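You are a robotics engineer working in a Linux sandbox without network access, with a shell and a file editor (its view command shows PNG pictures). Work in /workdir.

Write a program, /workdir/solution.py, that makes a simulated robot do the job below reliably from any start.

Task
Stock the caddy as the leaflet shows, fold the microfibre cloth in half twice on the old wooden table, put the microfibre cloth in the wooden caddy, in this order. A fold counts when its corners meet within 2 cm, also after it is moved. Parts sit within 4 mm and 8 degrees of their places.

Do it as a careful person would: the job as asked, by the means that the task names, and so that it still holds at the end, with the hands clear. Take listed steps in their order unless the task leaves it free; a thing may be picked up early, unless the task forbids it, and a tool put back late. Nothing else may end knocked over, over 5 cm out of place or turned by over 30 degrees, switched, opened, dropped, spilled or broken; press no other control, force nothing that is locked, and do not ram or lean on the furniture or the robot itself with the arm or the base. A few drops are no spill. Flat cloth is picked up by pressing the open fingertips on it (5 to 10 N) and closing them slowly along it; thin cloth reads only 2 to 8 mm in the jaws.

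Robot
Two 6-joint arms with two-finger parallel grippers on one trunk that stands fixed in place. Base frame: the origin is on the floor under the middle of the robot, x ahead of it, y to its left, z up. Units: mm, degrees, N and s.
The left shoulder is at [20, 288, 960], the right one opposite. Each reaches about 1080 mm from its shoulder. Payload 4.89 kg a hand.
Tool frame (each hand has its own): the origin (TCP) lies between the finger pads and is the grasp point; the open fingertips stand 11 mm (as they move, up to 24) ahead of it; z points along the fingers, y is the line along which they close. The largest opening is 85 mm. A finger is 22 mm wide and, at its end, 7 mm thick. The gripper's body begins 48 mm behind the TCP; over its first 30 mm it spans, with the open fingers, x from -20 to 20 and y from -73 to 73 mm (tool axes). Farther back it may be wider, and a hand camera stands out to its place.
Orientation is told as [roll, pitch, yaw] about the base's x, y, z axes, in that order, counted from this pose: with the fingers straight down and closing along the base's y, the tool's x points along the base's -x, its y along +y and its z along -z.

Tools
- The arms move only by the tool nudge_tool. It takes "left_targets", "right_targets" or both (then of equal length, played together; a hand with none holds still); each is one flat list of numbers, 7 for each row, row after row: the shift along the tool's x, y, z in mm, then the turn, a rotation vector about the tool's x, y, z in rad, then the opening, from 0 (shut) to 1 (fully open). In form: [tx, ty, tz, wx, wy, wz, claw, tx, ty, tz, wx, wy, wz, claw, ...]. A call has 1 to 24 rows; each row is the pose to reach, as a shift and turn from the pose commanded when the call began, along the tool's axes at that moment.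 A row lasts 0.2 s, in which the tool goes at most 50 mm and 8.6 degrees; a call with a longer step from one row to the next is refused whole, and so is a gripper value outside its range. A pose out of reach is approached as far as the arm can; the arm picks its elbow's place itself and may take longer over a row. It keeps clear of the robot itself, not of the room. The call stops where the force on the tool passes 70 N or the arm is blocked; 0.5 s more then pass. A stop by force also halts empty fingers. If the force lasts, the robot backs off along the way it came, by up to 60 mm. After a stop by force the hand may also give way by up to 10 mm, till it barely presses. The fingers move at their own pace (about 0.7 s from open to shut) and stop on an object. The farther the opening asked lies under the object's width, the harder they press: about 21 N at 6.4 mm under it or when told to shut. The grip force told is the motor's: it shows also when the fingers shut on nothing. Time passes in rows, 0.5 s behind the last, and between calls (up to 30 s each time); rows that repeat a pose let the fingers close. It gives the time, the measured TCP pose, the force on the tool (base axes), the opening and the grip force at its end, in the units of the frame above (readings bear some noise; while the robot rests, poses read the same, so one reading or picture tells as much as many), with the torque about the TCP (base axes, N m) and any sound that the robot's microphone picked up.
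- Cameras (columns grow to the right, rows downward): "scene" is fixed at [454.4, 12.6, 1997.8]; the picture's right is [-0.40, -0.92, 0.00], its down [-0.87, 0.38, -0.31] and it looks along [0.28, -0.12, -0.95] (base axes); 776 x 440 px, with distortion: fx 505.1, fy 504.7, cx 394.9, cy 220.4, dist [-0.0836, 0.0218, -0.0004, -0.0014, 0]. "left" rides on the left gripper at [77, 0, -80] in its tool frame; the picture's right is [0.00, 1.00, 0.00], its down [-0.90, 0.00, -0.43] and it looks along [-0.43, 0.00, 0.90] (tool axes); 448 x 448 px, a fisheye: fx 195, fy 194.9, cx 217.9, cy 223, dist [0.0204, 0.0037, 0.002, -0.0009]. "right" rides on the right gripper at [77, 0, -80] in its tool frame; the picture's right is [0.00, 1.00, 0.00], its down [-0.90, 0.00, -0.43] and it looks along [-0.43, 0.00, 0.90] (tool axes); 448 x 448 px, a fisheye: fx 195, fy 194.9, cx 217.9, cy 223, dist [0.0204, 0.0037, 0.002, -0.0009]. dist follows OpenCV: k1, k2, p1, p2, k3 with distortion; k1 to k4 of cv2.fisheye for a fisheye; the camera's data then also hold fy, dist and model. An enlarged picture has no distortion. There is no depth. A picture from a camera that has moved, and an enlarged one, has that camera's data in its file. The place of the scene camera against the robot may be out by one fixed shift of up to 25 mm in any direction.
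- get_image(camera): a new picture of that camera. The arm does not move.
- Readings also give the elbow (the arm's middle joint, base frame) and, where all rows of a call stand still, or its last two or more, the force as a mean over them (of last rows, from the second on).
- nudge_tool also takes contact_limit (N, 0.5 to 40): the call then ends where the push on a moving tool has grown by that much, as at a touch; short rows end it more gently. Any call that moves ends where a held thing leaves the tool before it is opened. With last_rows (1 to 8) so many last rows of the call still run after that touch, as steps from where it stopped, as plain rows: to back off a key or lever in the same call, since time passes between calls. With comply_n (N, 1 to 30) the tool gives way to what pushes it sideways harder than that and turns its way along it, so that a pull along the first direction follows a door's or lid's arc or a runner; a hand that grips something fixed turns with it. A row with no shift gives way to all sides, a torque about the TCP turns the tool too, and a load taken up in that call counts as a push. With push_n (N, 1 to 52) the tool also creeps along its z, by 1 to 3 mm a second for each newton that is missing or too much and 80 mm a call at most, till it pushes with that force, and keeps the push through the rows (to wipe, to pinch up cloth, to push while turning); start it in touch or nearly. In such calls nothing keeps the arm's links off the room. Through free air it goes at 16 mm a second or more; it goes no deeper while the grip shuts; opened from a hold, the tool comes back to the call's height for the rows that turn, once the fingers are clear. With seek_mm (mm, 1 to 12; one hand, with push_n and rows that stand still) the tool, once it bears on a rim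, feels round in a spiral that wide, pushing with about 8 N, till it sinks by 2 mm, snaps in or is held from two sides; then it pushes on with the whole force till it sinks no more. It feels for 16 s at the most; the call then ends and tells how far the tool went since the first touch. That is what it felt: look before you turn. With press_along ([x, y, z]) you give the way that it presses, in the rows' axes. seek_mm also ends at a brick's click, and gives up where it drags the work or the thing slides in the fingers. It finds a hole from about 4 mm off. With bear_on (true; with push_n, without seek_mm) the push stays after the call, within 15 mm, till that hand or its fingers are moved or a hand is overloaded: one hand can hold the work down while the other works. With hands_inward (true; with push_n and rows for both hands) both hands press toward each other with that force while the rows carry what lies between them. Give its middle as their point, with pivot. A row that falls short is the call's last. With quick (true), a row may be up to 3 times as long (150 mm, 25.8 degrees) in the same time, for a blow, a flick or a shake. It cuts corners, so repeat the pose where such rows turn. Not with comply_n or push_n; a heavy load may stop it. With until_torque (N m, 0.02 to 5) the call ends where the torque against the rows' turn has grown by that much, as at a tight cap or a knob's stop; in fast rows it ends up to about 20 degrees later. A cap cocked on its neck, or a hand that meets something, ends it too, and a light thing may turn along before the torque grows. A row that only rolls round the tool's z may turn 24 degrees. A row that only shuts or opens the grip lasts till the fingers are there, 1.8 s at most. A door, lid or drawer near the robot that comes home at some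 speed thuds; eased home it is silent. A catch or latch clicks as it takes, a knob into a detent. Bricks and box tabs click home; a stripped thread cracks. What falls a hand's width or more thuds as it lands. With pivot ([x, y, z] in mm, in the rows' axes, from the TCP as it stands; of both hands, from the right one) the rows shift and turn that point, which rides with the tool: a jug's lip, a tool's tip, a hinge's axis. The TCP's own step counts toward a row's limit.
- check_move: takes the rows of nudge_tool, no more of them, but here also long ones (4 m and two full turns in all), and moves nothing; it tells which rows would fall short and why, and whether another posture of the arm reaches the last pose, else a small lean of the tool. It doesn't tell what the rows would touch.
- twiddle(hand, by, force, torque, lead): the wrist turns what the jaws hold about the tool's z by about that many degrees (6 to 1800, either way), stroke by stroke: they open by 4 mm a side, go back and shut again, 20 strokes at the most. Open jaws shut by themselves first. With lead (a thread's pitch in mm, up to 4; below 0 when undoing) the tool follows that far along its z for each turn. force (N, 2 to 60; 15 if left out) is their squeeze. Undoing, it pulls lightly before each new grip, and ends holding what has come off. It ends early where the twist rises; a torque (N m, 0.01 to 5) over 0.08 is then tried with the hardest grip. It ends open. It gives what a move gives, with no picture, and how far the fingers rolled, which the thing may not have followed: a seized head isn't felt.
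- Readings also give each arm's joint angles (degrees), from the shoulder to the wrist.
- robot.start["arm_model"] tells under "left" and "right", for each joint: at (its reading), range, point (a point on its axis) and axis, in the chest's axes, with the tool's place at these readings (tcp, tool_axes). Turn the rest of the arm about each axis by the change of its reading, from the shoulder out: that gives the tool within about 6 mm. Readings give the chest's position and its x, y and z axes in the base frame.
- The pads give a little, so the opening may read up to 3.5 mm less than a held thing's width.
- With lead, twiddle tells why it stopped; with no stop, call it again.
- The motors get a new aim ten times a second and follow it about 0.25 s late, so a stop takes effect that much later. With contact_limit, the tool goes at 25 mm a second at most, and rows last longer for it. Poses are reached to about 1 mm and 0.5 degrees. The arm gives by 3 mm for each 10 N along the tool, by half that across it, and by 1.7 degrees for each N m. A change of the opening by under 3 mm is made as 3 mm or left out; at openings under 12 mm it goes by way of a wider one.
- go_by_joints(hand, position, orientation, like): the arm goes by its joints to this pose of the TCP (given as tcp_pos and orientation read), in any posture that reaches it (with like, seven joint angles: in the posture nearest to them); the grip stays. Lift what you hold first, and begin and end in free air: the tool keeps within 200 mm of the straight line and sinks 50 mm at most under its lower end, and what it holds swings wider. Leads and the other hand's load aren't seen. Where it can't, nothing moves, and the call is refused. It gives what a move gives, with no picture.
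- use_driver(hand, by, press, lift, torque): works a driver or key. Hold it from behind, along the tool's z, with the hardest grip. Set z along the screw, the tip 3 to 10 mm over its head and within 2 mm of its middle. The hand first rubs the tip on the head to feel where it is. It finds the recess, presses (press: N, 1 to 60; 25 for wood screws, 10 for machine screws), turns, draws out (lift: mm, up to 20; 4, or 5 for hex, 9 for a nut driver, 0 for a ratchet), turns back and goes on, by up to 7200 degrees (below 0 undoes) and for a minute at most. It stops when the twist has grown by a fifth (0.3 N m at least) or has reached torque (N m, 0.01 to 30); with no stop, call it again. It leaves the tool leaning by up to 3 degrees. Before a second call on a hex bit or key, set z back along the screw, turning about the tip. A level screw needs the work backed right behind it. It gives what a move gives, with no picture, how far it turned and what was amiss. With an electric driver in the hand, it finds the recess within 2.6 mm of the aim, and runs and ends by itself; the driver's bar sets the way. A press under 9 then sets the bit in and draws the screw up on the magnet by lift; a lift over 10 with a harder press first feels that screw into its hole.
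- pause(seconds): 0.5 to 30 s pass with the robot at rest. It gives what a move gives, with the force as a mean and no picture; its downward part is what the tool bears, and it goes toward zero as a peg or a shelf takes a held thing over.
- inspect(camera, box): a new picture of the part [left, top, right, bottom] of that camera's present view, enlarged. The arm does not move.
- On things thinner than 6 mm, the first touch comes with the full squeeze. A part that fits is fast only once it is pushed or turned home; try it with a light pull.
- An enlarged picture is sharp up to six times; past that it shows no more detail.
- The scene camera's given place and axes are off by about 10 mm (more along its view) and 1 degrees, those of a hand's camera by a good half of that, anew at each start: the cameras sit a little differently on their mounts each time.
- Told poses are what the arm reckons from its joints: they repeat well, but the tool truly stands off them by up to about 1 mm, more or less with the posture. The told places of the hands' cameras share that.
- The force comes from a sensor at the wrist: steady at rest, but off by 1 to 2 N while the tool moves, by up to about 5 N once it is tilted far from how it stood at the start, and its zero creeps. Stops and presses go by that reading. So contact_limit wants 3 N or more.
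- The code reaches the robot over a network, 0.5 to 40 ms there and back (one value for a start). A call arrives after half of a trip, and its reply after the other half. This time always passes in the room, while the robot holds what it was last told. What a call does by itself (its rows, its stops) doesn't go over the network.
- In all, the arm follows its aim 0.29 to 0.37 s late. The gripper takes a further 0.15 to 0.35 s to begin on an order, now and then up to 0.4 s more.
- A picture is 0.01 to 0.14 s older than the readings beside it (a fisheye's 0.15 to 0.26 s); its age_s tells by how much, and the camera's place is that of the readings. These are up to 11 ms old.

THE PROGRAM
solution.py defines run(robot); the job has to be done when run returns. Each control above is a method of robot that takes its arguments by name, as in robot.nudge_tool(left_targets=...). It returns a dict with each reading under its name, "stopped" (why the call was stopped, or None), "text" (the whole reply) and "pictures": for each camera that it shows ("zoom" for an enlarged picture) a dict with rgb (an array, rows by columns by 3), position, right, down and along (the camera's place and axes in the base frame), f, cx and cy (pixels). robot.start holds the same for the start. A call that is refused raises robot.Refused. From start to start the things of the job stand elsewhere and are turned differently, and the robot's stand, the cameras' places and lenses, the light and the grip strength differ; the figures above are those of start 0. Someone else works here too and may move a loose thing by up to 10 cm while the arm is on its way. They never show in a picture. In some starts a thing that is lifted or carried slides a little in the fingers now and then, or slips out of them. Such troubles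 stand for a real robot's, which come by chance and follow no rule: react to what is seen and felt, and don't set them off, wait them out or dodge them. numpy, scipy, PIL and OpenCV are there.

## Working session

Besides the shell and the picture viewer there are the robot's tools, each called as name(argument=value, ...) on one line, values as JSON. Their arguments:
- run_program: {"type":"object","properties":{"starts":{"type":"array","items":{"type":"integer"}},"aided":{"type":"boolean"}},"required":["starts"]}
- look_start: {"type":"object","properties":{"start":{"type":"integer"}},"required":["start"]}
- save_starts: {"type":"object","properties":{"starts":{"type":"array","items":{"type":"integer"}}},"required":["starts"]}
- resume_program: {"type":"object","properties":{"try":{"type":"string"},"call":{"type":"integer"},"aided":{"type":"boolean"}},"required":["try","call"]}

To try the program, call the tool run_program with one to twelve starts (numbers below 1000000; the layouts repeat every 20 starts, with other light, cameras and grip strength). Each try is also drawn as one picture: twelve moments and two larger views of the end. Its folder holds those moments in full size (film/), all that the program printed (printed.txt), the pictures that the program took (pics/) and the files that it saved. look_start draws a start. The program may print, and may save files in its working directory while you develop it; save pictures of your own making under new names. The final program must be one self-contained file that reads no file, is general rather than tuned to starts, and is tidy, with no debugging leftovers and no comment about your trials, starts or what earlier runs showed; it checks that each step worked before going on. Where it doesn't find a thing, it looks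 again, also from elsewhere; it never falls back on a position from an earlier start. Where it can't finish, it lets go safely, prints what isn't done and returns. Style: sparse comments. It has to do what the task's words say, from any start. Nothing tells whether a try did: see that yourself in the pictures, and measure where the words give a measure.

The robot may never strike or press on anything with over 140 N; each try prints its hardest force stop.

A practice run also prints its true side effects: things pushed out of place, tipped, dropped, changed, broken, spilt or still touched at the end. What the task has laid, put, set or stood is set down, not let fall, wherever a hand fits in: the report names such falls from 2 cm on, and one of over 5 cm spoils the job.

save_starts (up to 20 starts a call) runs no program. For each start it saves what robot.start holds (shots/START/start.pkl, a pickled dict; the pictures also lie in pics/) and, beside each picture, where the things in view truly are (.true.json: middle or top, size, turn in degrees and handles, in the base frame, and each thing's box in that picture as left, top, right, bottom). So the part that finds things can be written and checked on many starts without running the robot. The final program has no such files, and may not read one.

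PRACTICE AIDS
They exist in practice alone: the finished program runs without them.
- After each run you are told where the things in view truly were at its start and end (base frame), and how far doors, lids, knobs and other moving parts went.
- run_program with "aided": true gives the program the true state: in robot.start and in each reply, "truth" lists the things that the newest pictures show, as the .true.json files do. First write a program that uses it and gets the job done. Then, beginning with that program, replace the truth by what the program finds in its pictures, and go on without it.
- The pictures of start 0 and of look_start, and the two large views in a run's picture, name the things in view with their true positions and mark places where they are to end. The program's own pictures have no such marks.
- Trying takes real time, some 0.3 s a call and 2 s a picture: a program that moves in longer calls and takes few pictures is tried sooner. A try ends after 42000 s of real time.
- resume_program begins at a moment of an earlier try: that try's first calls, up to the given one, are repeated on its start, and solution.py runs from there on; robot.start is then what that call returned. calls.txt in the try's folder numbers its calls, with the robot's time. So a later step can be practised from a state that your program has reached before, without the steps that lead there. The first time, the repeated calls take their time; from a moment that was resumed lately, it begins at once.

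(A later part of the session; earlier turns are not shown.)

```bash
cd /workdir; cmp solution.py bak/solution_081.py; sed -n 420,900p solution.py
```

```text
def caddy_guesses(view, near, span, filled, things, height):
    """The likeliest poses (x, y, yaw, height) of the caddy within span of a point."""
    cell, pad = 2.0, 100
    steps = np.arange(-int(span / cell) - pad, int(span / cell) + pad + 1) * cell
    G = grid(near[0] + steps, near[1] + steps, [height])[:, :, 0]
    seen = view.sees(G, things).astype('f4')
    flat = cv2.GaussianBlur(view.flat(view.tone, G), (0, 0), 0.7)
    gx, gy = np.gradient(flat, axis=(0, 1))
    energy = (gx * gx + gy * gy).sum(2) + 0.05
    fields = [cv2.GaussianBlur(f.sum(2) / energy * seen, (0, 0), 0.7) for f in (gx * gx - gy * gy, 2 * gx * gy)]
    P, T = caddy_edges(filled)
    guesses = []
    for yaw in np.arange(-42, 42.1, 1.5):
        i, j = np.round((P @ turn(yaw).T)[:, :2] / cell + pad).astype(int).T
        t = T @ turn(yaw).T
        masks = np.zeros((3, 2 * pad + 1, 2 * pad + 1), 'f4')
        masks[:, i, j] = t[:, 1] ** 2 - t[:, 0] ** 2, -2 * t[:, 0] * t[:, 1], np.ones(len(t))
        a, b, count = (cv2.matchTemplate(f, m, cv2.TM_CCORR) for f, m in zip(fields + [seen], masks))
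        score = (a + b) / np.maximum(count, 0.45 * len(P))
        for _ in range(2):
            i, j = np.unravel_index(score.argmax(), score.shape)
            guesses.append((score[i, j], np.r_[G[i + pad, j + pad, :2], yaw, height]))
            score[max(i - 2, 0):i + 3, max(j - 2, 0):j + 3] = 0
    return [pose for _, pose in sorted(guesses, key=lambda g: -g[0])[:4]]


def fit_caddy(view, pose, filled, things, loose=False):
    """Refines a pose of the caddy (its height too, if loose) and rates it from 0 to 1."""
    P, T = caddy_edges(filled)

    def outline(q):
        o, R = caddy_frame(q)
        ok = view.sees(o + P @ R.T, things)
        return P[ok], T[ok]

    height = pose[3]
    pose = track(view, pose, outline, lambda q: caddy_frame(q if loose else [*q[:3], height]),
                 (5, 4, 3, 2, 1.5) if loose else (2.5, 2, 1.2), lambda q: [0.01 * (q[3] - height)])
    (p, t), (o, R) = outline(pose), caddy_frame(pose)
    if len(p) < 40:
        return pose, 0.0
    return pose, view.support(o + p @ R.T, t @ R.T, 1.2 if loose else 0.7).sum() / max(len(p), 0.3 * len(P))


def find_caddy(view, near, span, filled=(), things=(), height=RIM, loose=False):
    guesses = caddy_guesses(view, near, span, filled, things, height)
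    return max((fit_caddy(view, g, filled, things, loose) for g in guesses), key=lambda fit: fit[1])


def calibrate(views, poses):
    """The camera's true mounting and the caddy's pose from several views of it, with the share of edges that agree."""
    P, T = caddy_edges(())
    poses = list(poses)
    x = np.r_[np.zeros(6), np.mean(poses, 0)]
    for reach in (4, 2.5):
        marks = []
        for view, pose in zip(views, poses):
            o, R = caddy_frame(pose)
            ok = view.sees(o + P @ R.T)
            found, n, strength = view.edges(o + P[ok] @ R.T, T[ok] @ R.T, reach)
            marks.append((P[ok][strength > 0.08], found[strength > 0.08], n[strength > 0.08]))

        def residuals(x):
            o, R = caddy_frame(x[6:])
            for view in views:
                view.mount(x[:6] * MOUNT)
            return np.concatenate([v.misfit(o + p @ R.T, found, n) for v, (p, found, n) in zip(views, marks)])

        x = solve(residuals, x)
        agree = np.split(np.abs(residuals(x)) < 1.5, np.cumsum([len(m[0]) for m in marks])[:-1])
        poses = [x[6:]] * len(views)
    return x[:6] * MOUNT, x[6:], min(a.mean() for a in agree)


MOUNT = np.array([1, 1, 1, 0.003, 0.003, 0.003])


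SIDEWAYS = grid(np.arange(-8, 9, 2), np.arange(-8, 9, 2), [0]).reshape(-1, 3)
STANDING, LYING, LEANING = np.array([[9, 9, 0, 0, 0], [5, 0, 5, 0, 6], [5, 3, 5, 6, 6]])


def upright(axis):
    """A frame whose z is the axis."""
    x = unit(np.cross([0.0, 1.0, 0.0] if abs(axis[2]) > 0.8 else UP, axis))
    return np.c_[x, np.cross(axis, x), axis]


class Thing:
    """One of the round items, by the middle of its foot and its axis."""

    def __init__(self, kind, foot, axis=UP):
        self.kind, self.foot, self.axis = kind, np.array(foot, float), unit(axis)
        self.frame = upright(self.axis)
        self.length = kind.parts[-1][1]
        self.radius = max(part[2] for part in kind.parts)
        self.middle = self.foot + self.axis * self.length / 2
        self.stands = self.axis[2] > 0.96

    def moved(self, p, R):
        return Thing(self.kind, p + R @ self.foot, R @ self.axis)

    def pointed(self, axis):
        return Thing(self.kind, self.middle - axis * self.length / 2, axis)

    def cloud(self):
        P = [[0, 0, z] + r * ring(int(r) + 6) for a, b, r, _ in self.kind.parts
             for z in np.linspace(a, b, int((b - a) / 9) + 2)]
        P += [[0, 0, z] + r * ring(int(r) + 1) for z in (0, self.length) for r in (0, self.kind.parts[-1][2] / 2)]
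        return self.foot + np.vstack(P) @ self.frame.T

    def blocks(self, eye, P, grow=0.0, reach=1.0):
        """Which lines of sight from the eye to the points pass through it."""
        o, d = (eye - self.foot) @ self.frame, (P - eye) @ self.frame
        dz = np.where(np.abs(d[..., 2]) < 1e-6, 1e-6, d[..., 2])
        closest = -(d[..., :2] @ o[:2]) / np.maximum((d[..., :2] ** 2).sum(-1), 1e-9)
        hit = np.zeros(P.shape[:-1], bool)
        for a, b, r, _ in self.kind.parts:
            ta, tb = (a - grow - o[2]) / dz, (b + grow - o[2]) / dz
            lo, hi = np.maximum(np.minimum(ta, tb), 0), np.minimum(np.maximum(ta, tb), reach)
            t = np.clip(closest, lo, hi)[..., None]
            hit |= (lo < hi) & (np.linalg.norm(o[:2] + t * d[..., :2], axis=-1) < r + grow)
        return hit

    def outline(self, view, things=()):
        """Points and tangents, in its own frame, of its contour and of the borders between its colours."""
        eye = (view.eye - self.foot) @ self.frame
        P, T, border = [], [], []
        parts = self.kind.parts
        for i, (a, b, r, colour) in enumerate(parts):
            n = ring(int(3 * r) + 4)
            for z, other in ((a, parts[max(i - 1, 0)][3]), (b, colour)):
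                P.append([0, 0, z] + r * n)
                T.append(np.cross(UP, n))
                border += [other != colour] * len(n)
            if np.hypot(*eye[:2]) > r + 1:
                angle = np.degrees(np.arccos(r / np.hypot(*eye[:2])))
                count = max(0, int((b - a) / 2.5))
                for side in (-1, 1):
                    edge = r * turn(heading(eye) + side * angle)[:, 0]
                    P.append(edge + np.linspace(a, b, count + 2)[1:-1, None] * UP)
                    T.append(np.tile(UP, (count, 1)))
                    border += [False] * count
        P, T = np.vstack(P), np.vstack(T)
        W = self.foot + P @ self.frame.T
        ok = np.where(border, ~self.blocks(view.eye, W, -0.1), ~self.blocks(view.eye, W, -0.1, 9.0))
        ok &= view.sees(W, things)
        return P[ok], T[ok]

    def skin(self):
        """Points, normals, areas and colours of its surface, in its own frame."""
        P, N, area, colours = [], [], [], []
        parts = self.kind.parts
        for a, b, r, colour in parts:
            count = int((b - a) / 10) + 1
            for z in np.linspace(a, b, 2 * count + 1)[1::2]:
                P.append([0, 0, z] + 0.9 * r * ring(8))
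                N.append(ring(8))
                area += [(b - a) / count * r * np.pi / 4] * 8
                colours += [colour if b - a >= 2 else 'any'] * 8
        for (_, _, r, colour), z, side in ((parts[0], 0, -1), (parts[-1], self.length, 1)):
            P.append([0, 0, z] + 0.75 * r * ring(8))
            N.append(np.tile(side * UP, (8, 1)))
            area += [r * r * np.pi / 8] * 8
            colours += [colour] * 8
        return np.vstack(P), np.vstack(N), np.array(area), colours


def fit_thing(view, thing, slack, things=(), reaches=(3, 2, 1.2)):
    """Refines a thing's pose from its edges. slack: how far it may shift and tilt along its own axes."""
    def place(q):
        q = q * slack
        return thing.foot + thing.frame @ q[:3], thing.frame @ Rot.from_rotvec([q[3] / 60, q[4] / 60, 0]).as_matrix()

    def outline(q):
        o, R = place(q)
        now = Thing(thing.kind, o, R[:, 2])
        return [v @ now.frame.T @ R for v in now.outline(view, things)]

    o, R = place(track(view, np.zeros(5), outline, place, reaches, lambda q: np.repeat(0.4 * q, 12)))
    return Thing(thing.kind, o, R[:, 2])


def colour_match(views, kind, feet, axis, things=()):
    """How well the pictures' colours fit the item at each of these feet, from 0 to 1."""
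    model = Thing(kind, np.zeros(3), axis)
    P, N, area, colours = model.skin()
    level = np.round(2 * P[:, 2] / model.length).astype(int)
    P, N, ends, colours = P @ model.frame.T, N @ model.frame.T, N[:, 2] != 0, np.array(colours)
    spine = feet[:, None] + np.outer([0.1, 0.5, 0.9], axis) * model.length
    groups = [(name, end, (colours == name) & (ends == end))
              for name in set(colours) - {'any'} for end in (False, True)]
    hits, shown, weights = np.zeros((3, len(groups), len(feet)))
    around, count = np.zeros((2, len(feet)))
    for view in views:
        line = view.eye - spine[:, 1]
        size = (view.f[0] / np.linalg.norm(line, axis=1)) ** 2
        line = unit(line)
        side = unit(np.cross(axis, line) + 1e-6)[:, None]
        seen = view.sees(spine + model.radius * np.cross(side, axis), things)
        weight = np.maximum(line @ N.T - 0.25, 0) * area * size[:, None]
        for i, (name, end, group) in enumerate(groups):
            w = weight[:, group] * seen[:, level[group]]
            glare = 0.25 * (end and name in HUES)
            if name in HUES and abs(axis[2]) < 0.5:
                glare = np.maximum(glare, 0.65 * view.shows('burnt', feet[:, None] + P[group]))
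            hits[i] += (w * np.maximum(view.shows(name, feet[:, None] + P[group]), glare)).sum(1)
            shown[i] += w.sum(1)
            weights[i] += weight[:, group].sum(1) + 0.03 * (not end) * area[group].sum() * size
        side = side * (model.radius + 7)
        out = view.shows(kind.parts[0][3], np.concatenate([spine + side, spine - side], 1))
        around += (out * np.tile(seen, 2)).mean(1)
        count += seen.mean(1)
    share = np.sqrt(weights) / np.maximum(np.sqrt(weights).sum(0), 1e-6)
    match = np.exp((share * np.log(0.02 + (hits + 0.01 * weights) / (shown + 0.05 * weights + 1e-6))).sum(0))
    return match * (1 - 0.6 * around / np.maximum(count, 1e-6)) * ramp(count, 0.3, 0.9)


def edge_match(view, thing, things=()):
    P, T = thing.outline(view, things)
    return view.support(thing.foot + P @ thing.frame.T, T @ thing.frame.T).mean() if len(P) > 15 else 0.0


def settle(views, thing, shifts, things):
    """Tries small shifts of a guess against colours and edges: rating, thing and the picture that shows it best."""
    outlines = [thing.outline(view, things) for view in views]
    i = np.argmax([len(P) * v.f[0] / np.linalg.norm(v.eye - thing.middle) for v, (P, _) in zip(views, outlines)])
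    view, (P, T) = views[i], outlines[i]
    if len(P) < 15:
        return 0.0, thing, view
    edges = view.contrast(thing.foot + P @ thing.frame.T, T @ thing.frame.T, shifts)
    rating = edges * np.sqrt(colour_match(views, thing.kind, thing.foot + shifts, thing.axis, things))
    return rating.max(), Thing(thing.kind, thing.foot + shifts[rating.argmax()], thing.axis), view


def swing(views, thing, things):
    """Settles a guess of a lying item at the best heading near its own."""
    return max((settle(views, thing.pointed(turn(yaw) @ thing.axis), SIDEWAYS / 2, things)
                for yaw in range(-9, 10, 3)), key=lambda r: r[0])


def best_thing(views, kind, guesses, things, keep=10):
    """The best of the guesses, a list of (feet, axis), fitted to the pictures, and its rating from 0 to 1."""
    ranked = []
    for feet, axis in guesses:
        match = colour_match(views, kind, feet, axis, things) if len(feet) else np.zeros(1)
        for _ in range(8):
            i = match.argmax()
            if match[i] > 0.15:
                ranked.append((match[i], Thing(kind, feet[i], axis)))
                match = match * (np.linalg.norm(feet - feet[i], axis=1) > 14)
    ranked.sort(key=lambda r: -r[0])
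    ranked = sorted((settle(views, thing, SIDEWAYS, things) for _, thing in ranked[:keep]), key=lambda r: -r[0])
    if all(thing.stands for _, thing, _ in ranked):
        ranked = ranked[:3]
    else:
        ranked = sorted((swing(views, thing.pointed(end * thing.axis), things)
                         for _, thing, _ in ranked[:6] for end in (1, -1)), key=lambda r: -r[0])[:6]
    best = None, 0.0
    for rough, thing, view in ranked:
        if rough > 0.75 * ranked[0][0]:
            rise = abs(thing.axis[2])
            thing = fit_thing(view, thing, STANDING if rise > 0.9 else LYING if rise < 0.1 else LEANING, things)
            colours = colour_match(views, kind, thing.foot[None], thing.axis, things)[0]
            best = max(best, (thing, colours * edge_match(view, thing, things)), key=lambda b: b[1])
    return best


def agreement(views, thing, things):
    """How well all the pictures fit a thing whose place is known to a few millimetres, from 0 to 1."""
    edges = [edge_match(view, fit_thing(view, thing, STANDING / 3, things), things) for view in views]
    colours = colour_match(views, thing.kind, thing.foot[None], thing.axis, things)[0]
    return colours * sum(edges) / max(np.count_nonzero(edges), 1)


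def above_rim(seat):
    """The part of a seated item that stands out of its hole."""
    sunk = RIM - FLOOR
    parts = [(max(a - sunk, 1.5), b - sunk, *rest) for a, b, *rest in seat.kind.parts]
    return Thing(seat.kind._replace(parts=parts), at(seat.foot, RIM))


def cocked(seat, tilt, yaw, shift):
    """The item as it jams askew in the mouth of its hole."""
    axis = turn(yaw) @ turn(max(tilt, 17), [0, 1, 0]) @ UP
    back = shift + 1.5 + 1.2 * seat.radius * (1 - axis[2])
    return Thing(seat.kind, at(seat.foot, RIM + (tilt - 48) / 3) - back * turn(yaw)[:, 0], axis)


def in_hole(views, seat, things):
    """The item seated or cocked in its hole, whichever fits the pictures better, and its rating."""
    def rough(pose):
        return sum(settle([view], cocked(seat, *pose), np.zeros((1, 3)), things)[0] for view in views)

    best = max(grid(np.arange(22, 70, 9), np.arange(0, 360, 18), [0]).reshape(-1, 3), key=rough)
    for step in (4, 4, 2, 2, 1):
        best = max(best + step * grid([-1, 0, 1], [-1.3, 0, 1.3], [-0.3, 0, 0.3]).reshape(-1, 3), key=rough)
    seated, askew = (agreement(views, thing, things) for thing in (above_rim(seat), cocked(seat, *best)))
    return (seat, seated) if seated > askew else (cocked(seat, *best), askew * (askew > 0.5))


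def fallen(kind, spots, ground):
    """Guesses for an item that lies, leans or stands on its head with its middle over one of the spots."""
    length = kind.parts[-1][1]
    along, radii = np.array([(z - length / 2, r) for a, b, r, _ in kind.parts for z in (a, (a + b) / 2, b)]).T
    guesses = [(spots + length * UP, -UP)] if length < 70 else []
    for yaw, rise in grid(np.arange(0, 360, 15), [-18, 0, 18]).reshape(-1, 2):
        axis = turn(yaw) @ turn(rise, [0, -1, 0])[:, 0]
        under = ground(spots[:, None] + np.outer(along, axis))
        middles = np.c_[spots[:, :2], (under + radii - along * axis[2]).max(1)]
        guesses.append((middles[(rise == 0) | (rise * (under[:, -1] - under[:, 0]) > 0)] - axis * length / 2, axis))
    return guesses


def held_thing(view, held, things):
    """Where the held item lies in the tool's frame now, and a rating: it may have slid or swung in the fingers."""
    p, R, _ = view.hand
    kind = held.kind
    grip = held.foot - held.axis * (held.foot[2] - 14) / held.axis[2] if held.axis[2] < -0.7 else held.middle
    best = held, 0.0
    for swings, sides in (([-5, -2.5, 0, 2.5, 5], [0]), (np.arange(-40, 41, 5), np.arange(-12, 13, 3))):
        guesses = [held.moved(p, R)]
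        for swing in swings:
            S = turn(swing, [0, 1, 0])
            thing = held.moved(grip - S @ grip, S)
            slides = grid(np.arange(kind.hold[0] - held.length - 8, 7), sides).reshape(-1, 2)
            slides = slides @ [thing.axis, np.cross([0, 1, 0], thing.axis)] @ R.T
            guesses.append(settle([view], thing.moved(p, R), slides, things)[:2])
        for thing in guesses[:1] + [g[1] for g in sorted(guesses[1:], key=lambda g: -g[0])[:3]]:
            for slack in ([1, 1, 1, 0, 0], [1, 1, 1, 0.6, 0.6]):
                thing = fit_thing(view, thing, np.array(slack), things, (2, 1.2))
                colours = colour_match([view], kind, thing.foot[None], thing.axis, things)[0]
                now = thing.moved(-p @ R, R.T)
                rating = edge_match(view, thing, things) * np.sqrt(colours)
                rating -= min(0.12, 1.2 * np.linalg.norm(now.axis - held.axis))
                best = max(best, (now, rating), key=lambda b: b[1])
        if best[1] > 0.5:
            break
    return best


class Caddy:
    def __init__(self, pose):
        self.pose = np.array(pose, float)
        self.top, self.frame = caddy_frame(self.pose)

    def point(self, x, y, z):
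        return at(self.top + self.frame @ [x, y, 0], z)

    def seated(self, kind):
        return Thing(kind, self.point(*kind.hole[:2], FLOOR))

    def ground(self, P):
        """The height of the wood under the points, with the holes taken as closed."""
        x, y = np.moveaxis((P - self.top) @ self.frame, -1, 0)[:2]
        within = (x > -154) & (x < 45) & (np.abs(y) < 97)
        return np.where(within, FLOOR, np.where((np.abs(x) < 160) & (np.abs(y) < 103), RIM, TABLE))

    def blocks(self, eye, P, grow=0.0):
        hit = np.zeros(P.shape[:-1], bool)
        for z in (RIM - 1, RIM - 9, RIM - 17):
            t = (eye[2] - z) / np.maximum(eye[2] - P[..., 2:], 1)
            hit |= (P[..., 2] < z - grow) & (self.ground(eye + t * (P - eye)) > z)
        return hit

    def cloud(self):
        P = caddy_edges(())[0]
        P = np.vstack([P, P - 13 * UP, grid(np.arange(50, 160, 9), np.arange(-99, 100, 9), [0]).reshape(-1, 3)])
        return at(self.top, RIM) + P @ self.frame.T


def page(across, up):
    """Points of the leaflet's front page, from the middle of its footprint."""
    across, up = np.broadcast_arrays(np.asarray(across, float), np.asarray(up, float))
    return np.stack([96 * up - 88, 210 * across, 265 * up], -1).reshape(-1, 3)


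def find_leaflet(views, near):
    """The middle and the turn of the leaflet that stands behind the caddy, and a rating."""
    t = np.linspace(0, 1, 9)
    inner = np.vstack([page(1.9 * t - 0.95, 0.03), page(-0.965, 0.8 * t), page(0.965, 0.8 * t)])
    outer = np.vstack([page(1.9 * t - 0.95, 0.0) - [14, 0, 0], page(-1.07, 0.8 * t), page(1.07, 0.8 * t)])
    feet = near + grid(np.arange(220, 560, 8), np.arange(-160, 480, 8), [0]).reshape(-1, 3)
    best = -1.0, None, None
    for yaw in range(-27, 28, 3):
        total, count = np.zeros((2, len(feet)))
        for view in views:
            A, B = (feet[:, None] + P @ turn(yaw).T for P in (inner, outer))
            seen = view.sees(A[:, 1::3]).repeat(3, 1)
            a, b = (view.flat(view.tint('pale'), P) for P in (A, B))
            total += (seen * view.shows('white', A) * np.tanh((a - b) / 0.08)).sum(1)
            count += seen.sum(1)
        rating = total / (count + 15)
        if rating.max() > best[0]:
            best = rating.max(), feet[rating.argmax()], yaw
    return best[1], best[2], best[0]


def leaflet_cloud(foot, yaw):
    front = page(*np.meshgrid(np.linspace(-1.02, 1.02, 36), np.linspace(0, 1, 24))) - [5, 0, 0]
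    return foot + np.vstack([front, front[np.abs(front[:, 1]) > 205] * [-1, 1, 1]]) @ turn(yaw).T


def find_edge(views, caddy):
    """The x of the table's near edge, and a rating."""
    xs = np.arange(caddy.top[0] - 420, caddy.top[0] - 140)
    G = grid(xs, caddy.top[1] + np.arange(-160, 480, 8), [TABLE])[:, :, 0]
    total, count = np.zeros((2, len(xs)))
    for view in views:
        seen = view.sees(G, [caddy])
        near, far = (sum(view.flat(view.tone[..., 0], G + [s * d, 0, 0]) for d in (2, 5, 9)) / 3 for s in (-1, 1))
        total += (seen * np.tanh((far - near) / 2)).sum(1)
        count += seen.sum(1)
    rating = gaussian_filter1d(total / (count + 20), 2)
    return float(xs[rating.argmax()]), rating.max()


def find_cloth(view, near, things):
    """The cloth's outline, and the share of it that is in plain view."""
    steps = np.arange(-330, 331)
    G = grid(near[0] + steps, near[1] + steps, [TABLE + 8])[:, :, 0]
    blue = view.flat(view.tone[..., 2] - view.tone[..., 0], G)
    seen = cv2.resize(view.sees(G[::4, ::4], things).astype('u1'), blue.shape, interpolation=cv2.INTER_NEAREST)
    sure = (view.flat(view.tint('blue'), G) > 0.7) & (seen > 0)
    if sure.sum() < 3000:
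        return None, 0.0
    mask = view.flat(cv2.dilate(view.tint('blue'), np.ones((5, 5))), G) > 0.8
    mask &= blue > 0.3 * np.median(blue[sure]) - 0.3
    mask = cv2.morphologyEx(mask.astype('u1') * seen, cv2.MORPH_OPEN, np.ones((5, 5), 'u1'))
    contours = [c[:, 0] for c in cv2.findContours(mask, cv2.RETR_EXTERNAL, cv2.CHAIN_APPROX_NONE)[0]
                if cv2.contourArea(c) > 3000]
    if not contours:
        return None, 0.0
    j, i = max(contours, key=lambda c: cv2.contourArea(c) * np.exp(-np.linalg.norm(c.mean(0) - 330) / 150)).T
    return G[i, j], cv2.erode(seen, np.ones((9, 9), 'u1'), borderValue=0)[i, j].mean()


def layer_ends(view, patch):
    """Where the layers of a hanging cloth end along a patch's second axis (0.5 mm cells), first and last layer."""
    red, _, blue = cv2.split(cv2.GaussianBlur(view.flat(view.tone, patch), (0, 0), 1))
    tint = (blue - red) / (blue + red + 1)
    mask = cv2.morphologyEx((tint > np.median(tint[:, :20]) + 0.07).astype('u1'), cv2.MORPH_OPEN, np.ones((5, 5)))
    ends = np.where(mask.any(1), mask.argmax(1) / 2, 99)
    level = np.flatnonzero((maximum_filter(ends, 7) + maximum_filter(-ends, 7) < 3) & (ends < ends.min() + 18))
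    return ends[level[[0, -1]]] if ends.min() > 3 and len(level) and 30 < np.ptp(level) < 160 else None


class Patch:
    """A four-cornered piece of cloth. corners: near left, near right, far right, far left."""

    def __init__(self, outline):
        points = outline[:, :2].astype('f4')
        yaw = (cv2.minAreaRect(points)[2] + 45) % 90 - 45
        ways = np.array([[-1, 1, 0], [-1, -1, 0], [1, -1, 0], [1, 1, 0]]) @ turn(yaw).T
        reach = outline @ ways.T
        self.corners = nl, nr, fr, fl = np.array([outline[r > r.max() - 2.5].mean(0) for r in reach.T])
        self.outline, self.middle = outline, self.corners.mean(0)
        self.yaw = heading(fr + fl - nr - nl)
        self.frame = turn(self.yaw)
        self.sides = np.linalg.norm(self.corners - np.roll(self.corners, -1, 0), axis=1)
        self.size = np.array([self.sides[1::2].mean(), self.sides[::2].mean()])
        self.area = cv2.contourArea(points)


PARK = (420, 520, 1080), tool(), 1


class Body:
    """The two arms and the right hand's camera."""

    def __init__(self, robot):
        self.robot = robot
        self.read = dict(robot.start)
        self.claw = {h: min(1.0, self.width(h) / 85) for h in HANDS}
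        self.fix = np.zeros(6)
        pic, p, R = robot.start['pictures']['right'], self.pos('right'), self.rot('right')
        self.lens = dict(pic, **{k: R.T @ pic[k] for k in ('right', 'down', 'along')},
                         position=R.T @ (pic['position'] - p))

    def pos(self, h):
        return np.array(self.read[h + '_tcp_pos'], float)
```

```bash
cd /workdir && sed -n 900,1420p solution.py
```

```text
        return np.array(self.read[h + '_tcp_pos'], float)

    def rot(self, h):
        roll, pitch, yaw = self.read[h + '_orientation']
        return tool(yaw, pitch, roll)

    def width(self, h):
        return self.read[h + '_gripper_width']

    def nudge(self, **args):
        """Returns why the call ended early, or None."""
        reply = self.robot.nudge_tool(**args)
        self.read.update(reply)
        return reply['stopped'] or next((key for key in reply if 'out of reach' in key), None)

    def play(self, paths, **options):
        """paths: for each hand a list of (position, rotation, opening)."""
        bases = {h: (self.pos(h), self.rot(h)) for h in paths}
        for i in range(0, len(next(iter(paths.values()))), 24):
            args = {}
            for h, path in paths.items():
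                (p0, R0), rows = bases[h], path[i:i + 24]
                args[h + '_targets'] = [float(v) for p, R, claw in rows
                                        for v in (*(p - p0) @ R0, *rotvec(R0.T @ R), np.clip(claw, 0, 1))]
                bases[h], self.claw[h] = rows[-1][:2], rows[-1][2]
            stopped = self.nudge(**args, **options)
            if stopped:
                return stopped
        return None

    def go(self, *stops, step=42.0, hold=0, **options):
        """Each stop gives (position, rotation, opening) for the hands that move; what is None or left out stays."""
        paths = {h: [(self.pos(h), self.rot(h), self.claw[h])] for h in stops[0]}
        for stop in stops:
            ways, count = {}, 1
            for h, path in paths.items():
                p, R, claw = (old if new is None else new for old, new in zip(path[-1], (*stop[h], None, None)))
                pose, length, angle = way(h, *path[-1][:2], p, R)
                ways[h] = pose, claw
                count = max(count, int(np.ceil(max(length / step, angle / 7.8))))
            for h, (pose, claw) in ways.items():
                paths[h] += [(*pose(t), claw) for t in np.arange(1, count + 1) / count]
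        return self.play({h: path[1:] + path[-1:] * hold for h, path in paths.items()}, **options)

    def still(self, claws, **options):
        for h, rows in claws.items():
            self.claw[h] = rows[-1]
        return self.nudge(**{h + '_targets': [float(v) for claw in rows for v in (0, 0, 0, 0, 0, 0, claw)]
                             for h, rows in claws.items()}, **options)

    def view_from(self, p, R, width):
        """What the right hand's camera would cover with the hand at this pose."""
        pic = dict(self.lens, **{k: R @ self.lens[k] for k in ('right', 'down', 'along')},
                   position=p + R @ self.lens['position'])
        return View(pic, self.fix, (p, R, width))

    def left_hand(self):
        return Boxes(self.pos('left'), self.rot('left'), hand_boxes(self.width('left')))

    def look(self, points=None):
        """A picture from the right hand, enlarged round the points where the lens allows."""
        hand = self.pos('right'), self.rot('right'), self.width('right')
        if points is not None:
            view = self.view_from(*hand)
            uv = view.project(points)
            middle, half = (uv.min(0) + uv.max(0)) / 2, max(np.ptp(uv, axis=0).max() / 2 + 8, 45)
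            if half < 125 and np.linalg.norm(np.abs(middle - view.c) + half) < 215:
                box = [float(v) for v in (*(middle - half), *(middle + half))]
                return View(self.robot.inspect(camera='right', box=box)['pictures']['zoom'], self.fix, hand)
        return View(self.robot.get_image(camera='right')['pictures']['right'], self.fix, hand)

    def look_from(self, eye, R):
        p = np.array(eye, float) - R @ self.lens['position']
        while not reachable('right', p, R, 15) and p[0] > 450:
            p -= 15 * unit(at(p - BASES['right'], 0))
        return self.look_with(p, R)

    def look_with(self, p, R):
        """A picture with the open hand at a pose; where the straight way falls short, it goes nearer the arm's base."""
        if self.go({'right': (p, R, 1)}, hold=2) and np.linalg.norm(p - self.pos('right')) > 30:
            here = self.pos('right')
            nearer = at(here + 150 * unit(at(BASES['right'] - here, 0)), max(here[2], 980))
            self.go({'right': (nearer,)})
            self.go({'right': (None, R)}, {'right': (p, R, 1)}, hold=2)
        return self.look()


class Bench:
    """What stands where on the table, kept up to date from the pictures."""

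    def __init__(self, body):
        self.body = body
        self.loose, self.filled = {}, []
        self.caddy = self.leaflet = self.edge = None

    def things(self, but=None):
        return [t for t in [*self.loose.values(), *map(self.caddy.seated, self.filled)] if t.kind is not but]

    def obstacles(self, but=None):
        return np.vstack([self.leaflet] + [t.cloud() for t in self.things(but)])

    def places(self):
        return {None: self.caddy.top, **{t.kind: t.foot for t in self.things()}}

    def changed(self, places):
        return any(kind not in places or np.linalg.norm(p - places[kind]) > 7 for kind, p in self.places().items())

    def survey(self):
        """Finds the caddy, learns from it how the camera truly sits, and then finds the rest."""
        body = self.body
        body.go({'left': PARK})
        for eye in ((690, -250, 1170), (640, -90, 1170), (760, -300, 1150), (600, -200, 1120)):
            body.fix = np.zeros(6)
            views = [body.look_from(eye, tool())]
            pose, rating = find_caddy(views[0], eye, 300, loose=True)
            if rating < 0.4:
                continue
            for dx, dy, z, yaw, pitch in ((60, -170, 1050, 0, 0), (40, -80, 1070, 80, 0), (-10, -40, 1040, 140, -15),
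                                          (40, 60, 1040, -80, 0), (-90, 100, 1110, 10, -25)):
                views.append(body.look_from((pose[0] + dx, pose[1] + dy, z), tool(yaw, pitch)))
            poses = [find_caddy(view, pose, 30, height=pose[3], loose=True)[0] for view in views]
            body.fix, pose, agree = calibrate(views, poses)
            self.caddy = Caddy(pose)
            foot, yaw, seen = find_leaflet([views[0], views[-1]], at(pose, TABLE))
            self.leaflet = leaflet_cloud(foot, yaw)
            self.edge, sharp = find_edge(views, self.caddy)
            if agree > 0.7 and abs(pose[3] - RIM) < 4 and seen > 0.25 and sharp > 0.35:
                for kind in KINDS:
                    self.locate(views, kind, at(pose, 0) + [60, -120, 0], 380, 0.2)
                return
        raise Failed('the caddy, the leaflet and the table could not be made out')

    def locate(self, views, kind, near, span, least, stood=True, may_lie=True):
        """Looks for an item within span of a point, and notes where it is."""
        others, seat = [self.caddy, *self.things(kind)], self.caddy.seated(kind)
        steps = np.arange(-span, span + 1, 5)
        spots = grid(near[0] + steps, near[1] + steps, [0]).reshape(-1, 3)
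        spots = spots[spots[:, 0] > self.edge]
        spots[:, 2] = self.caddy.ground(spots)
        marks = spots[:, None] + grid([-12, 0, 12], [-12, 0, 12], [12, 35]).reshape(-1, 3)
        hint = np.mean([(view.shows(kind.parts[0][3], marks) * view.inside(view.project(marks))).max(1)
                        for view in views], 0)
        spots = spots[(hint > 0.3) | (apart(spots, near) < 20)]
        thing, rating = best_thing(views, kind, [(spots, UP)], others)
        if (apart(spots, seat.foot) < 30).any():
            thing, rating = max((thing, rating), in_hole(views, seat, others), key=lambda found: found[1])
        if may_lie and rating < (least if stood else 0.65):
            guesses = fallen(kind, spots[np.round(spots[:, :2].sum(1) / 5) % 2 == 0], self.caddy.ground)
            other, better = best_thing(views, kind, guesses, others, keep=40)
            if better > max(rating + 0.05, 0.3 * stood):
                thing, rating = other, better
        if rating < least:
            return False
        self.forget(kind)
        if thing is seat:
            self.filled.append(kind)
        else:
            self.loose[kind] = thing
        return True

    def forget(self, kind):
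        self.loose.pop(kind, None)
        self.filled = [other for other in self.filled if other is not kind]

    def follow_caddy(self, view, held=()):
        """Finds the caddy anew, in case it was moved; tells whether the picture shows it."""
        things = [*self.loose.values(), *held]
        pose, rating = fit_caddy(view, self.caddy.pose, self.filled, [*self.things(), *held])
        least = 0.6
        if rating < 0.8:
            other = find_caddy(view, pose, 130, self.filled, things, pose[3])[0]
            other, better = fit_caddy(view, other, self.filled, things + [*map(Caddy(other).seated, self.filled)])
            if better > max(rating + 0.12, 0.66):
                pose, rating = other, better
            elif apart(other, pose) < 2 and apart(pose, self.caddy.pose) < 2:
                least = 0.45
        if rating > least:
            self.caddy = Caddy(pose)
        return rating > least

    def follow_things(self, view, but=None, held=()):
        """Looks for the loose items near the hand that are no longer where they were."""
        for kind, thing in list(self.loose.items()):
            others = [self.caddy, *self.things(kind), *held]
            spine = thing.foot + np.outer([0.1, 0.5, 0.9], thing.axis) * thing.length
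            if kind is not but and np.linalg.norm(thing.middle - view.eye) < 380 and view.sees(spine, others).all():
                match = colour_match([view], kind, thing.foot[None], thing.axis, others)[0]
                if match * edge_match(view, thing, others) < 0.2:
                    self.locate([view], kind, thing.middle, 130, 0.42, may_lie=not thing.stands)


NOISE = np.array([[0.8, 2, 0.8], [0.012, 0.035, 0.012]])


def in_hand(kind, pitch, depth):
    """An item in the tool's frame, gripped at an angle to its axis with the fingertips that far past it."""
    R = tool(0, pitch)
    p = kind.hold[0] * UP - (tips(kind.hold[1]) - depth) * R[:, 2]
    return Thing(kind, -p @ R, UP @ R)


def best_pose(held, thing, gap, points, dislike, least=2.5):
    """The hand's best pose for having the held item where the thing is: score, position and rotation."""
    best = -100.0, None, None
    shut, lowest = held.kind.hold[1], thing.cloud()[:, 2].min()
    for angle in np.arange(0, 360, 7.5):
        R = thing.frame @ turn(angle) @ held.frame.T
        p = thing.foot - R @ held.foot
        if R[2, 2] > -0.46 or abs(R[2, 1]) > 0.3:
            continue
        if not all(reachable('right', q, R) for q in (p, at(p, ABOVE_ALL + max(underhang(R, shut), p[2] - lowest)))):
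            continue
        room, cost = 16.0, dislike(p, R) + 15 * abs(R[2, 1])
        for lift, width in ((0, shut + gap), (0, shut), (25, shut + gap), (55, shut + gap), (90, shut + gap)):
            if room - cost > best[0]:
                room = min(room, clearance(p + lift * UP, R, width, points))
        if room > least and room - cost > best[0]:
            best = room - cost, p, R
    return best


class Stocker:
    """Puts the items in their holes with the right hand."""

    def __init__(self, bench):
        self.bench, self.body = bench, bench.body
        self.held = self.bias = None
        self.failed = []

    def pose(self):
        return self.body.pos('right'), self.body.rot('right')

    def carried(self):
        return [self.held.moved(*self.pose())] if self.held else []

    def move(self, *stops, **options):
        """Moves through the stops and tells whether it got there; a lost item ends the attempt."""
        stopped = self.body.go(*({'right': stop} for stop in stops), **options)
        lost = 'left the tool' in (stopped or '')
        if self.held and (lost or self.body.width('right') < 0.4 * self.held.kind.hold[1]):
            self.held = None
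            raise Retry('it slipped from the fingers')
        return not stopped

    def travel(self, p, R, claw=None):
        """Goes toward the place above a pose; with an item, low and slowly, and a part of a long way at a time."""
        bench, start = self.bench, self.pose()
        shape = hand_cloud(max(self.body.width('right'), 85 * (claw or 0)))
        points, ground = bench.obstacles(), lambda P: np.full(P.shape[:-1], ABOVE_ALL - LIFT)
        if self.held:
            shape = np.vstack([shape, self.held.cloud()])
            points, ground = np.vstack([points, bench.caddy.cloud()]), bench.caddy.ground
        for margin in (8, 4, 0) if self.held else (24, 12, 8, 4, 0):
            stops = route(start, (p, R), shape, points, ground, margin, bench.edge + 40)
            if stops:
                break
        else:
            raise Retry('no clear way')
        if self.held:
            self.move(*self.first_leg(stops), hold=2, contact_limit=5)
        elif margin < 24:
            self.move(*[(*stop, claw) for stop in stops], step=12, hold=2)
        else:
            self.move(*[(*stop, claw) for stop in stops], hold=2)

    def first_leg(self, stops):
        """The stops up to the next look. An item that has slid down must be seen before it meets higher ground."""
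        ground = [self.bench.caddy.ground(self.held.moved(*stop).cloud()).max() for stop in stops]
        steps = [i for i in range(4, min(len(stops), 24)) if ground[i] > ground[i - 1]]
        return stops[:min(steps, default=18 if len(stops) > 24 else 24)]

    def goals(self, kind):
        """Where an item may be put: in its hole, else stood or laid in the compartment to be gripped anew."""
        caddy = self.bench.caddy
        back = -caddy.frame[:, 0]
        lying = caddy.point(-55, 0, FLOOR + kind.hold[1] / 2) - back * kind.parts[-1][1] / 2
        return [caddy.seated(kind), Thing(kind, caddy.point(-65, 0, FLOOR)), Thing(kind, lying, back)]

    def plan_placing(self, held, goal, now):
        bench, kind = self.bench, held.kind
        rim = at(goal.foot, RIM) + kind.hole[2] * ring(12)

        def dislike(p, R):
            seen = self.body.view_from(p + (RIM + 7 - FLOOR) * UP, R, kind.hold[1]).sees(rim, bench.things(kind))
            return 8 * (1 - seen.mean()) + 0.02 * way('right', p, now, p, R)[2]

        return best_pose(held, goal, 8, np.vstack([bench.obstacles(kind), bench.caddy.cloud()]), dislike,
                         -1 if self.held else 2.5)

    def plan_grip(self, thing, gap, least):
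        """The best grip of an item: how it will lie in the hand, the hand's pose, its opening and the goal it suits."""
        kind, now = thing.kind, self.pose()[1]
        points = np.vstack([self.bench.obstacles(kind), self.bench.caddy.cloud()])

        def dislike(p, R):
            again = sum(np.linalg.norm(rotvec(R.T @ other)) < 0.6 for other in self.failed)
            return 8 * again + 0.02 * way('right', p, now, p, R)[2]

        if thing.stands:
            grips = [(pitch, 10, max(0.35 * pitch, -0.2 * pitch)) for pitch in (0, -12, 12, -24, 24, -34, 34)]
        else:
            grips = [(side * pitch, depth, -0.6 * depth) for side in (-1, 1) for depth in (10, 5, 1)
                     for pitch in (30, 38, 45, 52, 60, 75, 90, 105, 120, 135, 150)]
        best = -np.inf, None
        for pitch, depth, cost in grips:
            held = in_hand(kind, pitch, depth)
            score, p, R = best_pose(held, thing, gap, points, dislike, least)
            for i, goal in enumerate(self.goals(kind)):
                further = np.linalg.norm(goal.middle - thing.middle) > 25 or goal.axis @ thing.axis < 0.9
                if p is not None and further and score - cost - 25 * i + 16 > best[0]:
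                    placing, q, _ = self.plan_placing(held, goal, R)
                    if q is not None and score - cost - 25 * i + placing > best[0]:
                        best = score - cost - 25 * i + placing, (held, p, R, (kind.hold[1] + gap) / 85, i)
        return best[1]

    def plan_roll(self, thing):
        """The pose that sets the shut fingertips on top of a lying item, and the stroke toward its freer side."""
        (height, width), others = thing.kind.hold, self.bench.obstacles(thing.kind)
        points = np.vstack([others, self.bench.caddy.cloud()])
        spot, side = thing.foot + height * thing.axis, unit(np.cross(thing.axis, UP))
        side = max((side, -side), key=lambda s: cdist([spot + 20 * s], points).min())
        poses = [leaned('right', spot + ahead * side + (width / 2 + tips(0)) * UP, tool(heading(side) + yaw))
                 for ahead in (-4, 0, 4, 8) for yaw in (0, 180, 90, 270)]

        def room(pose):
            p, R = pose
            return min(2.5, *(clearance(q, R, 0, points) if reachable('right', q, R) else -1
                              for q in (p, p + 30 * side, p + 45 * UP, p + 90 * UP)))

        best = max(poses, key=room)
        free = room(best) > 1 and cdist(thing.cloud() + 15 * side, others).min() > 3
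        return (*best, 30 * side) if free else None

    def search(self, kind, near):
        """Looks for an item from more and more places."""
        bench, views = self.bench, []
        bench.forget(kind)
        x, y = np.clip(near[:2], [540, -420], [800, 100])
        for eye, yaw in (((x - 50, y, 1090), 0), ((x, y - 110, 1090), 70), ((x, y + 110, 1090), -70),
                         ((560, -400, 1130), 0), ((820, -380, 1120), 0), ((700, 130, 1150), 0),
                         ((690, -150, 1170), 120)):
            views.append(self.body.look_from(eye, tool(yaw)))
            bench.follow_caddy(views[-1])
            if len(views) > 1 + (len(self.failed) > 1) and bench.locate(views[-3:], kind, (x, y), 450, 0.34, False):
                return bench.follow_things(views[-1], kind)
        raise Retry('it is nowhere to be seen')

    def sight(self, kind):
        """Looks at an item from close by; tells whether all is where it was thought to be."""
        bench, view = self.bench, self.body.look()
        thing, places = bench.loose[kind], bench.places()
        bench.follow_caddy(view)
        seen = any(bench.locate([view], kind, thing.middle, span, least, thing.stands)
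                   for span, least in ((15, 0.22), (130, 0.33)))
        if not seen or kind in bench.filled:
            raise Retry('it is not where it was')
        bench.follow_things(view, kind)
        return not bench.changed(places)

    def roll_clear(self, kind, p, R, stroke):
        """Rolls an item away from what leaves the fingers no room."""
        self.travel(p, R, 0)
        if self.sight(kind):
            self.move((p - 5 * UP,), contact_limit=4)
            touch = self.body.pos('right')
            if touch[2] < p[2] + 5:
                self.move((touch - 2 * UP,), (touch - 2 * UP + stroke,), step=3, contact_limit=20)

    def approach(self, kind):
        """Brings the open hand just over an item; returns the pose to grip it in and the goal that this is good for."""
        bench = self.bench
        for _ in range(5):
            thing = bench.loose[kind]
            plan = self.plan_grip(thing, 16, 2.5)
            roll = not plan and abs(thing.axis[2]) < 0.5 and len(self.failed) < 8 and self.plan_roll(thing)
            if roll:
                self.roll_clear(kind, *roll)
            elif not plan:
                plan = self.plan_grip(thing, 8, 0.5)
            if not plan:
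                raise Retry('there is no room for the fingers')
            held, p, R, claw, goal = plan
            self.travel(p, R, claw)
            over = bench.loose[kind].cloud()[:, 2].max() + 8 + tips(85 * claw)
            if self.sight(kind) and self.move((at(p, over),), contact_limit=4) and self.sight(kind):
                p = p + at(bench.loose[kind].middle - held.moved(p, R).middle, 0)
                self.move((at(p, over),), hold=1)
                return p, goal
            self.rise()
        raise Retry('it does not keep still')

    def pick(self, kind):
        """Grips an item; returns which goal it is to go to."""
        bench, body = self.bench, self.body
        p, goal = self.approach(kind)
        if not self.move((p,), contact_limit=4) and body.pos('right')[2] > p[2] + 4:
            raise Retry('the fingers met something')
        body.still({'right': [0] * 4})
        if abs(body.width('right') - kind.hold[1] + 1) > 3.5:
            raise Retry('the grip missed')
        thing = bench.loose.pop(kind)
        p, R = self.pose()
        seen = thing.moved(-p @ R, R.T)
        self.held, self.bias = Thing(kind, seen.foot * [1, 0, 1], seen.axis * [1, 0, 1]), np.zeros((2, 3))
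        if thing.stands:
            change, rating = self.look_at_held()
            if rating > 0.35 and np.linalg.norm(change[0]) < 6:
                self.bias = change
        if bench.caddy.ground(thing.middle) == RIM:
            self.move((p + 45 * UP,), step=10)
        return goal

    def look_at_held(self):
        """How far the held item's foot and axis seem to have moved in the fingers, and a rating."""
        held, thing = self.held, self.carried()[0]
        view = self.body.look(np.vstack([thing.cloud(), thing.foot - 55 * thing.axis]))
        before = Thing(held.kind, *[held.foot, held.axis] + self.bias)
        now, rating = held_thing(view, before, [self.bench.caddy, *self.bench.things()])
        return np.array([now.foot - before.foot, now.axis - before.axis]), rating

    def aim(self, goal):
        """Looks at the caddy and at the held item; returns the hand's pose that brings the item to its goal."""
        bench, kind = self.bench, self.held.kind
        view = self.body.look()
        found = bench.follow_caddy(view, self.carried())
        bench.follow_things(view, held=self.carried())
        foot = self.carried()[0].foot
        if foot[2] > RIM + 12 or bench.caddy.ground(foot) < RIM:
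            change, rating = self.look_at_held()
            slid, swung = (change - np.clip(change, -NOISE, NOISE)) * (rating > 0.35)
            self.held = Thing(kind, self.held.foot + slid, self.held.axis + swung)
        return found, *self.plan_placing(self.held, self.goals(kind)[goal], self.pose()[1])[1:]

    def place(self, goal):
        """Brings the held item to its goal and lets go of it there."""
        bench, body, kind = self.bench, self.body, self.held.kind
        found, misses, (_, p, R) = False, 0, self.plan_placing(self.held, self.goals(kind)[goal], self.pose()[1])
        for _ in range(18):
            here = self.pose()[0]
            if p is None and goal == 2:
                raise Retry('there is no room for the hand')
            if p is None:
                goal += 1
            elif max(way('right', *self.pose(), at(p, here[2]), R)[1:]) > 9:
                self.travel(p, R)
            elif not found:
                self.move((at(here, min(here[2] + 30, p[2] + 130)),), step=10, hold=2)
            elif self.lower(p, R, goal == 0):
                break
            else:
                misses += 1
                goal += goal == 0 and misses > 1
            found, p, R = self.aim(goal)
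        else:
            raise Retry('it would not go in')
        thing, self.held = self.carried()[0], None
        self.set_down()
        if goal == 0 and thing.foot[2] < FLOOR + 5:
            bench.filled.append(kind)
        else:
            view = body.look()
            bench.follow_caddy(view, [thing])
            bench.locate([view], kind, thing.middle, 15, 0.22, thing.stands)

    def lower(self, p, R, hole):
        """Lowers the held item till it touches; tells whether it is down."""
        body = self.body

        def short():
            return body.pos('right')[2] - p[2]

        self.move((at(p, body.pos('right')[2]), R), hold=2)
        self.move((p - 6 * UP,), contact_limit=4)
        if hole and 8 < short() < 34:
            self.move((p - 2 * UP,), step=2, contact_limit=10)
        if hole and 8 < short() < 28:
            body.still({'right': [0, 0]}, push_n=8, seek_mm=5, press_along=(-UP @ R).tolist())
        if short() < (8 if hole else 17):
            return True
        self.move((body.pos('right') + max(25, RIM - FLOOR + 25 - short()) * UP,), step=10, hold=2)
        return False

    def rise(self):
        p, R = self.pose()
        self.move((at(p, max(p[2], ABOVE_ALL + underhang(R, 0))),), step=25)

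    def set_down(self):
        """Lowers what the hand still holds till it bears on something, lets go and rises."""
        if self.held:
            self.held = None
            self.move((self.body.pos('right') - 200 * UP,), contact_limit=4)
        self.body.still({'right': [min(1, (self.body.width('right') + 10) / 85)] * 5})
        self.rise()

    def check(self):
        """Looks at the stocked caddy from two sides and sees to any item that isn't in its hole."""
        bench, deck = self.bench, self.bench.caddy.point(100, 0, 1060)
        views = []
        for offset, yaw in (([-130, 15, 0], 0), ([-20, -130, 0], 85)):
            views.append(self.body.look_from(deck + offset, tool(yaw, -20)))
            bench.follow_caddy(views[-1])
        for kind in KINDS:
            if not bench.locate(views, kind, bench.caddy.seated(kind).foot, 10, 0.2):
                bench.forget(kind)
            self.stock(kind)

    def stock(self, kind):
        bench, trouble, self.failed = self.bench, None, []
        near = bench.caddy.top + [0, -200, 0]
        for _ in range(12):
            try:
                if kind not in bench.loose and kind not in bench.filled:
                    self.search(kind, near)
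                if kind in bench.filled:
                    return
                self.place(self.pick(kind))
            except Retry as error:
                trouble, near = error, bench.loose[kind].middle if kind in bench.loose else self.body.pos('right')
                self.failed.append(self.pose()[1])
                self.set_down()
                bench.forget(kind)
```

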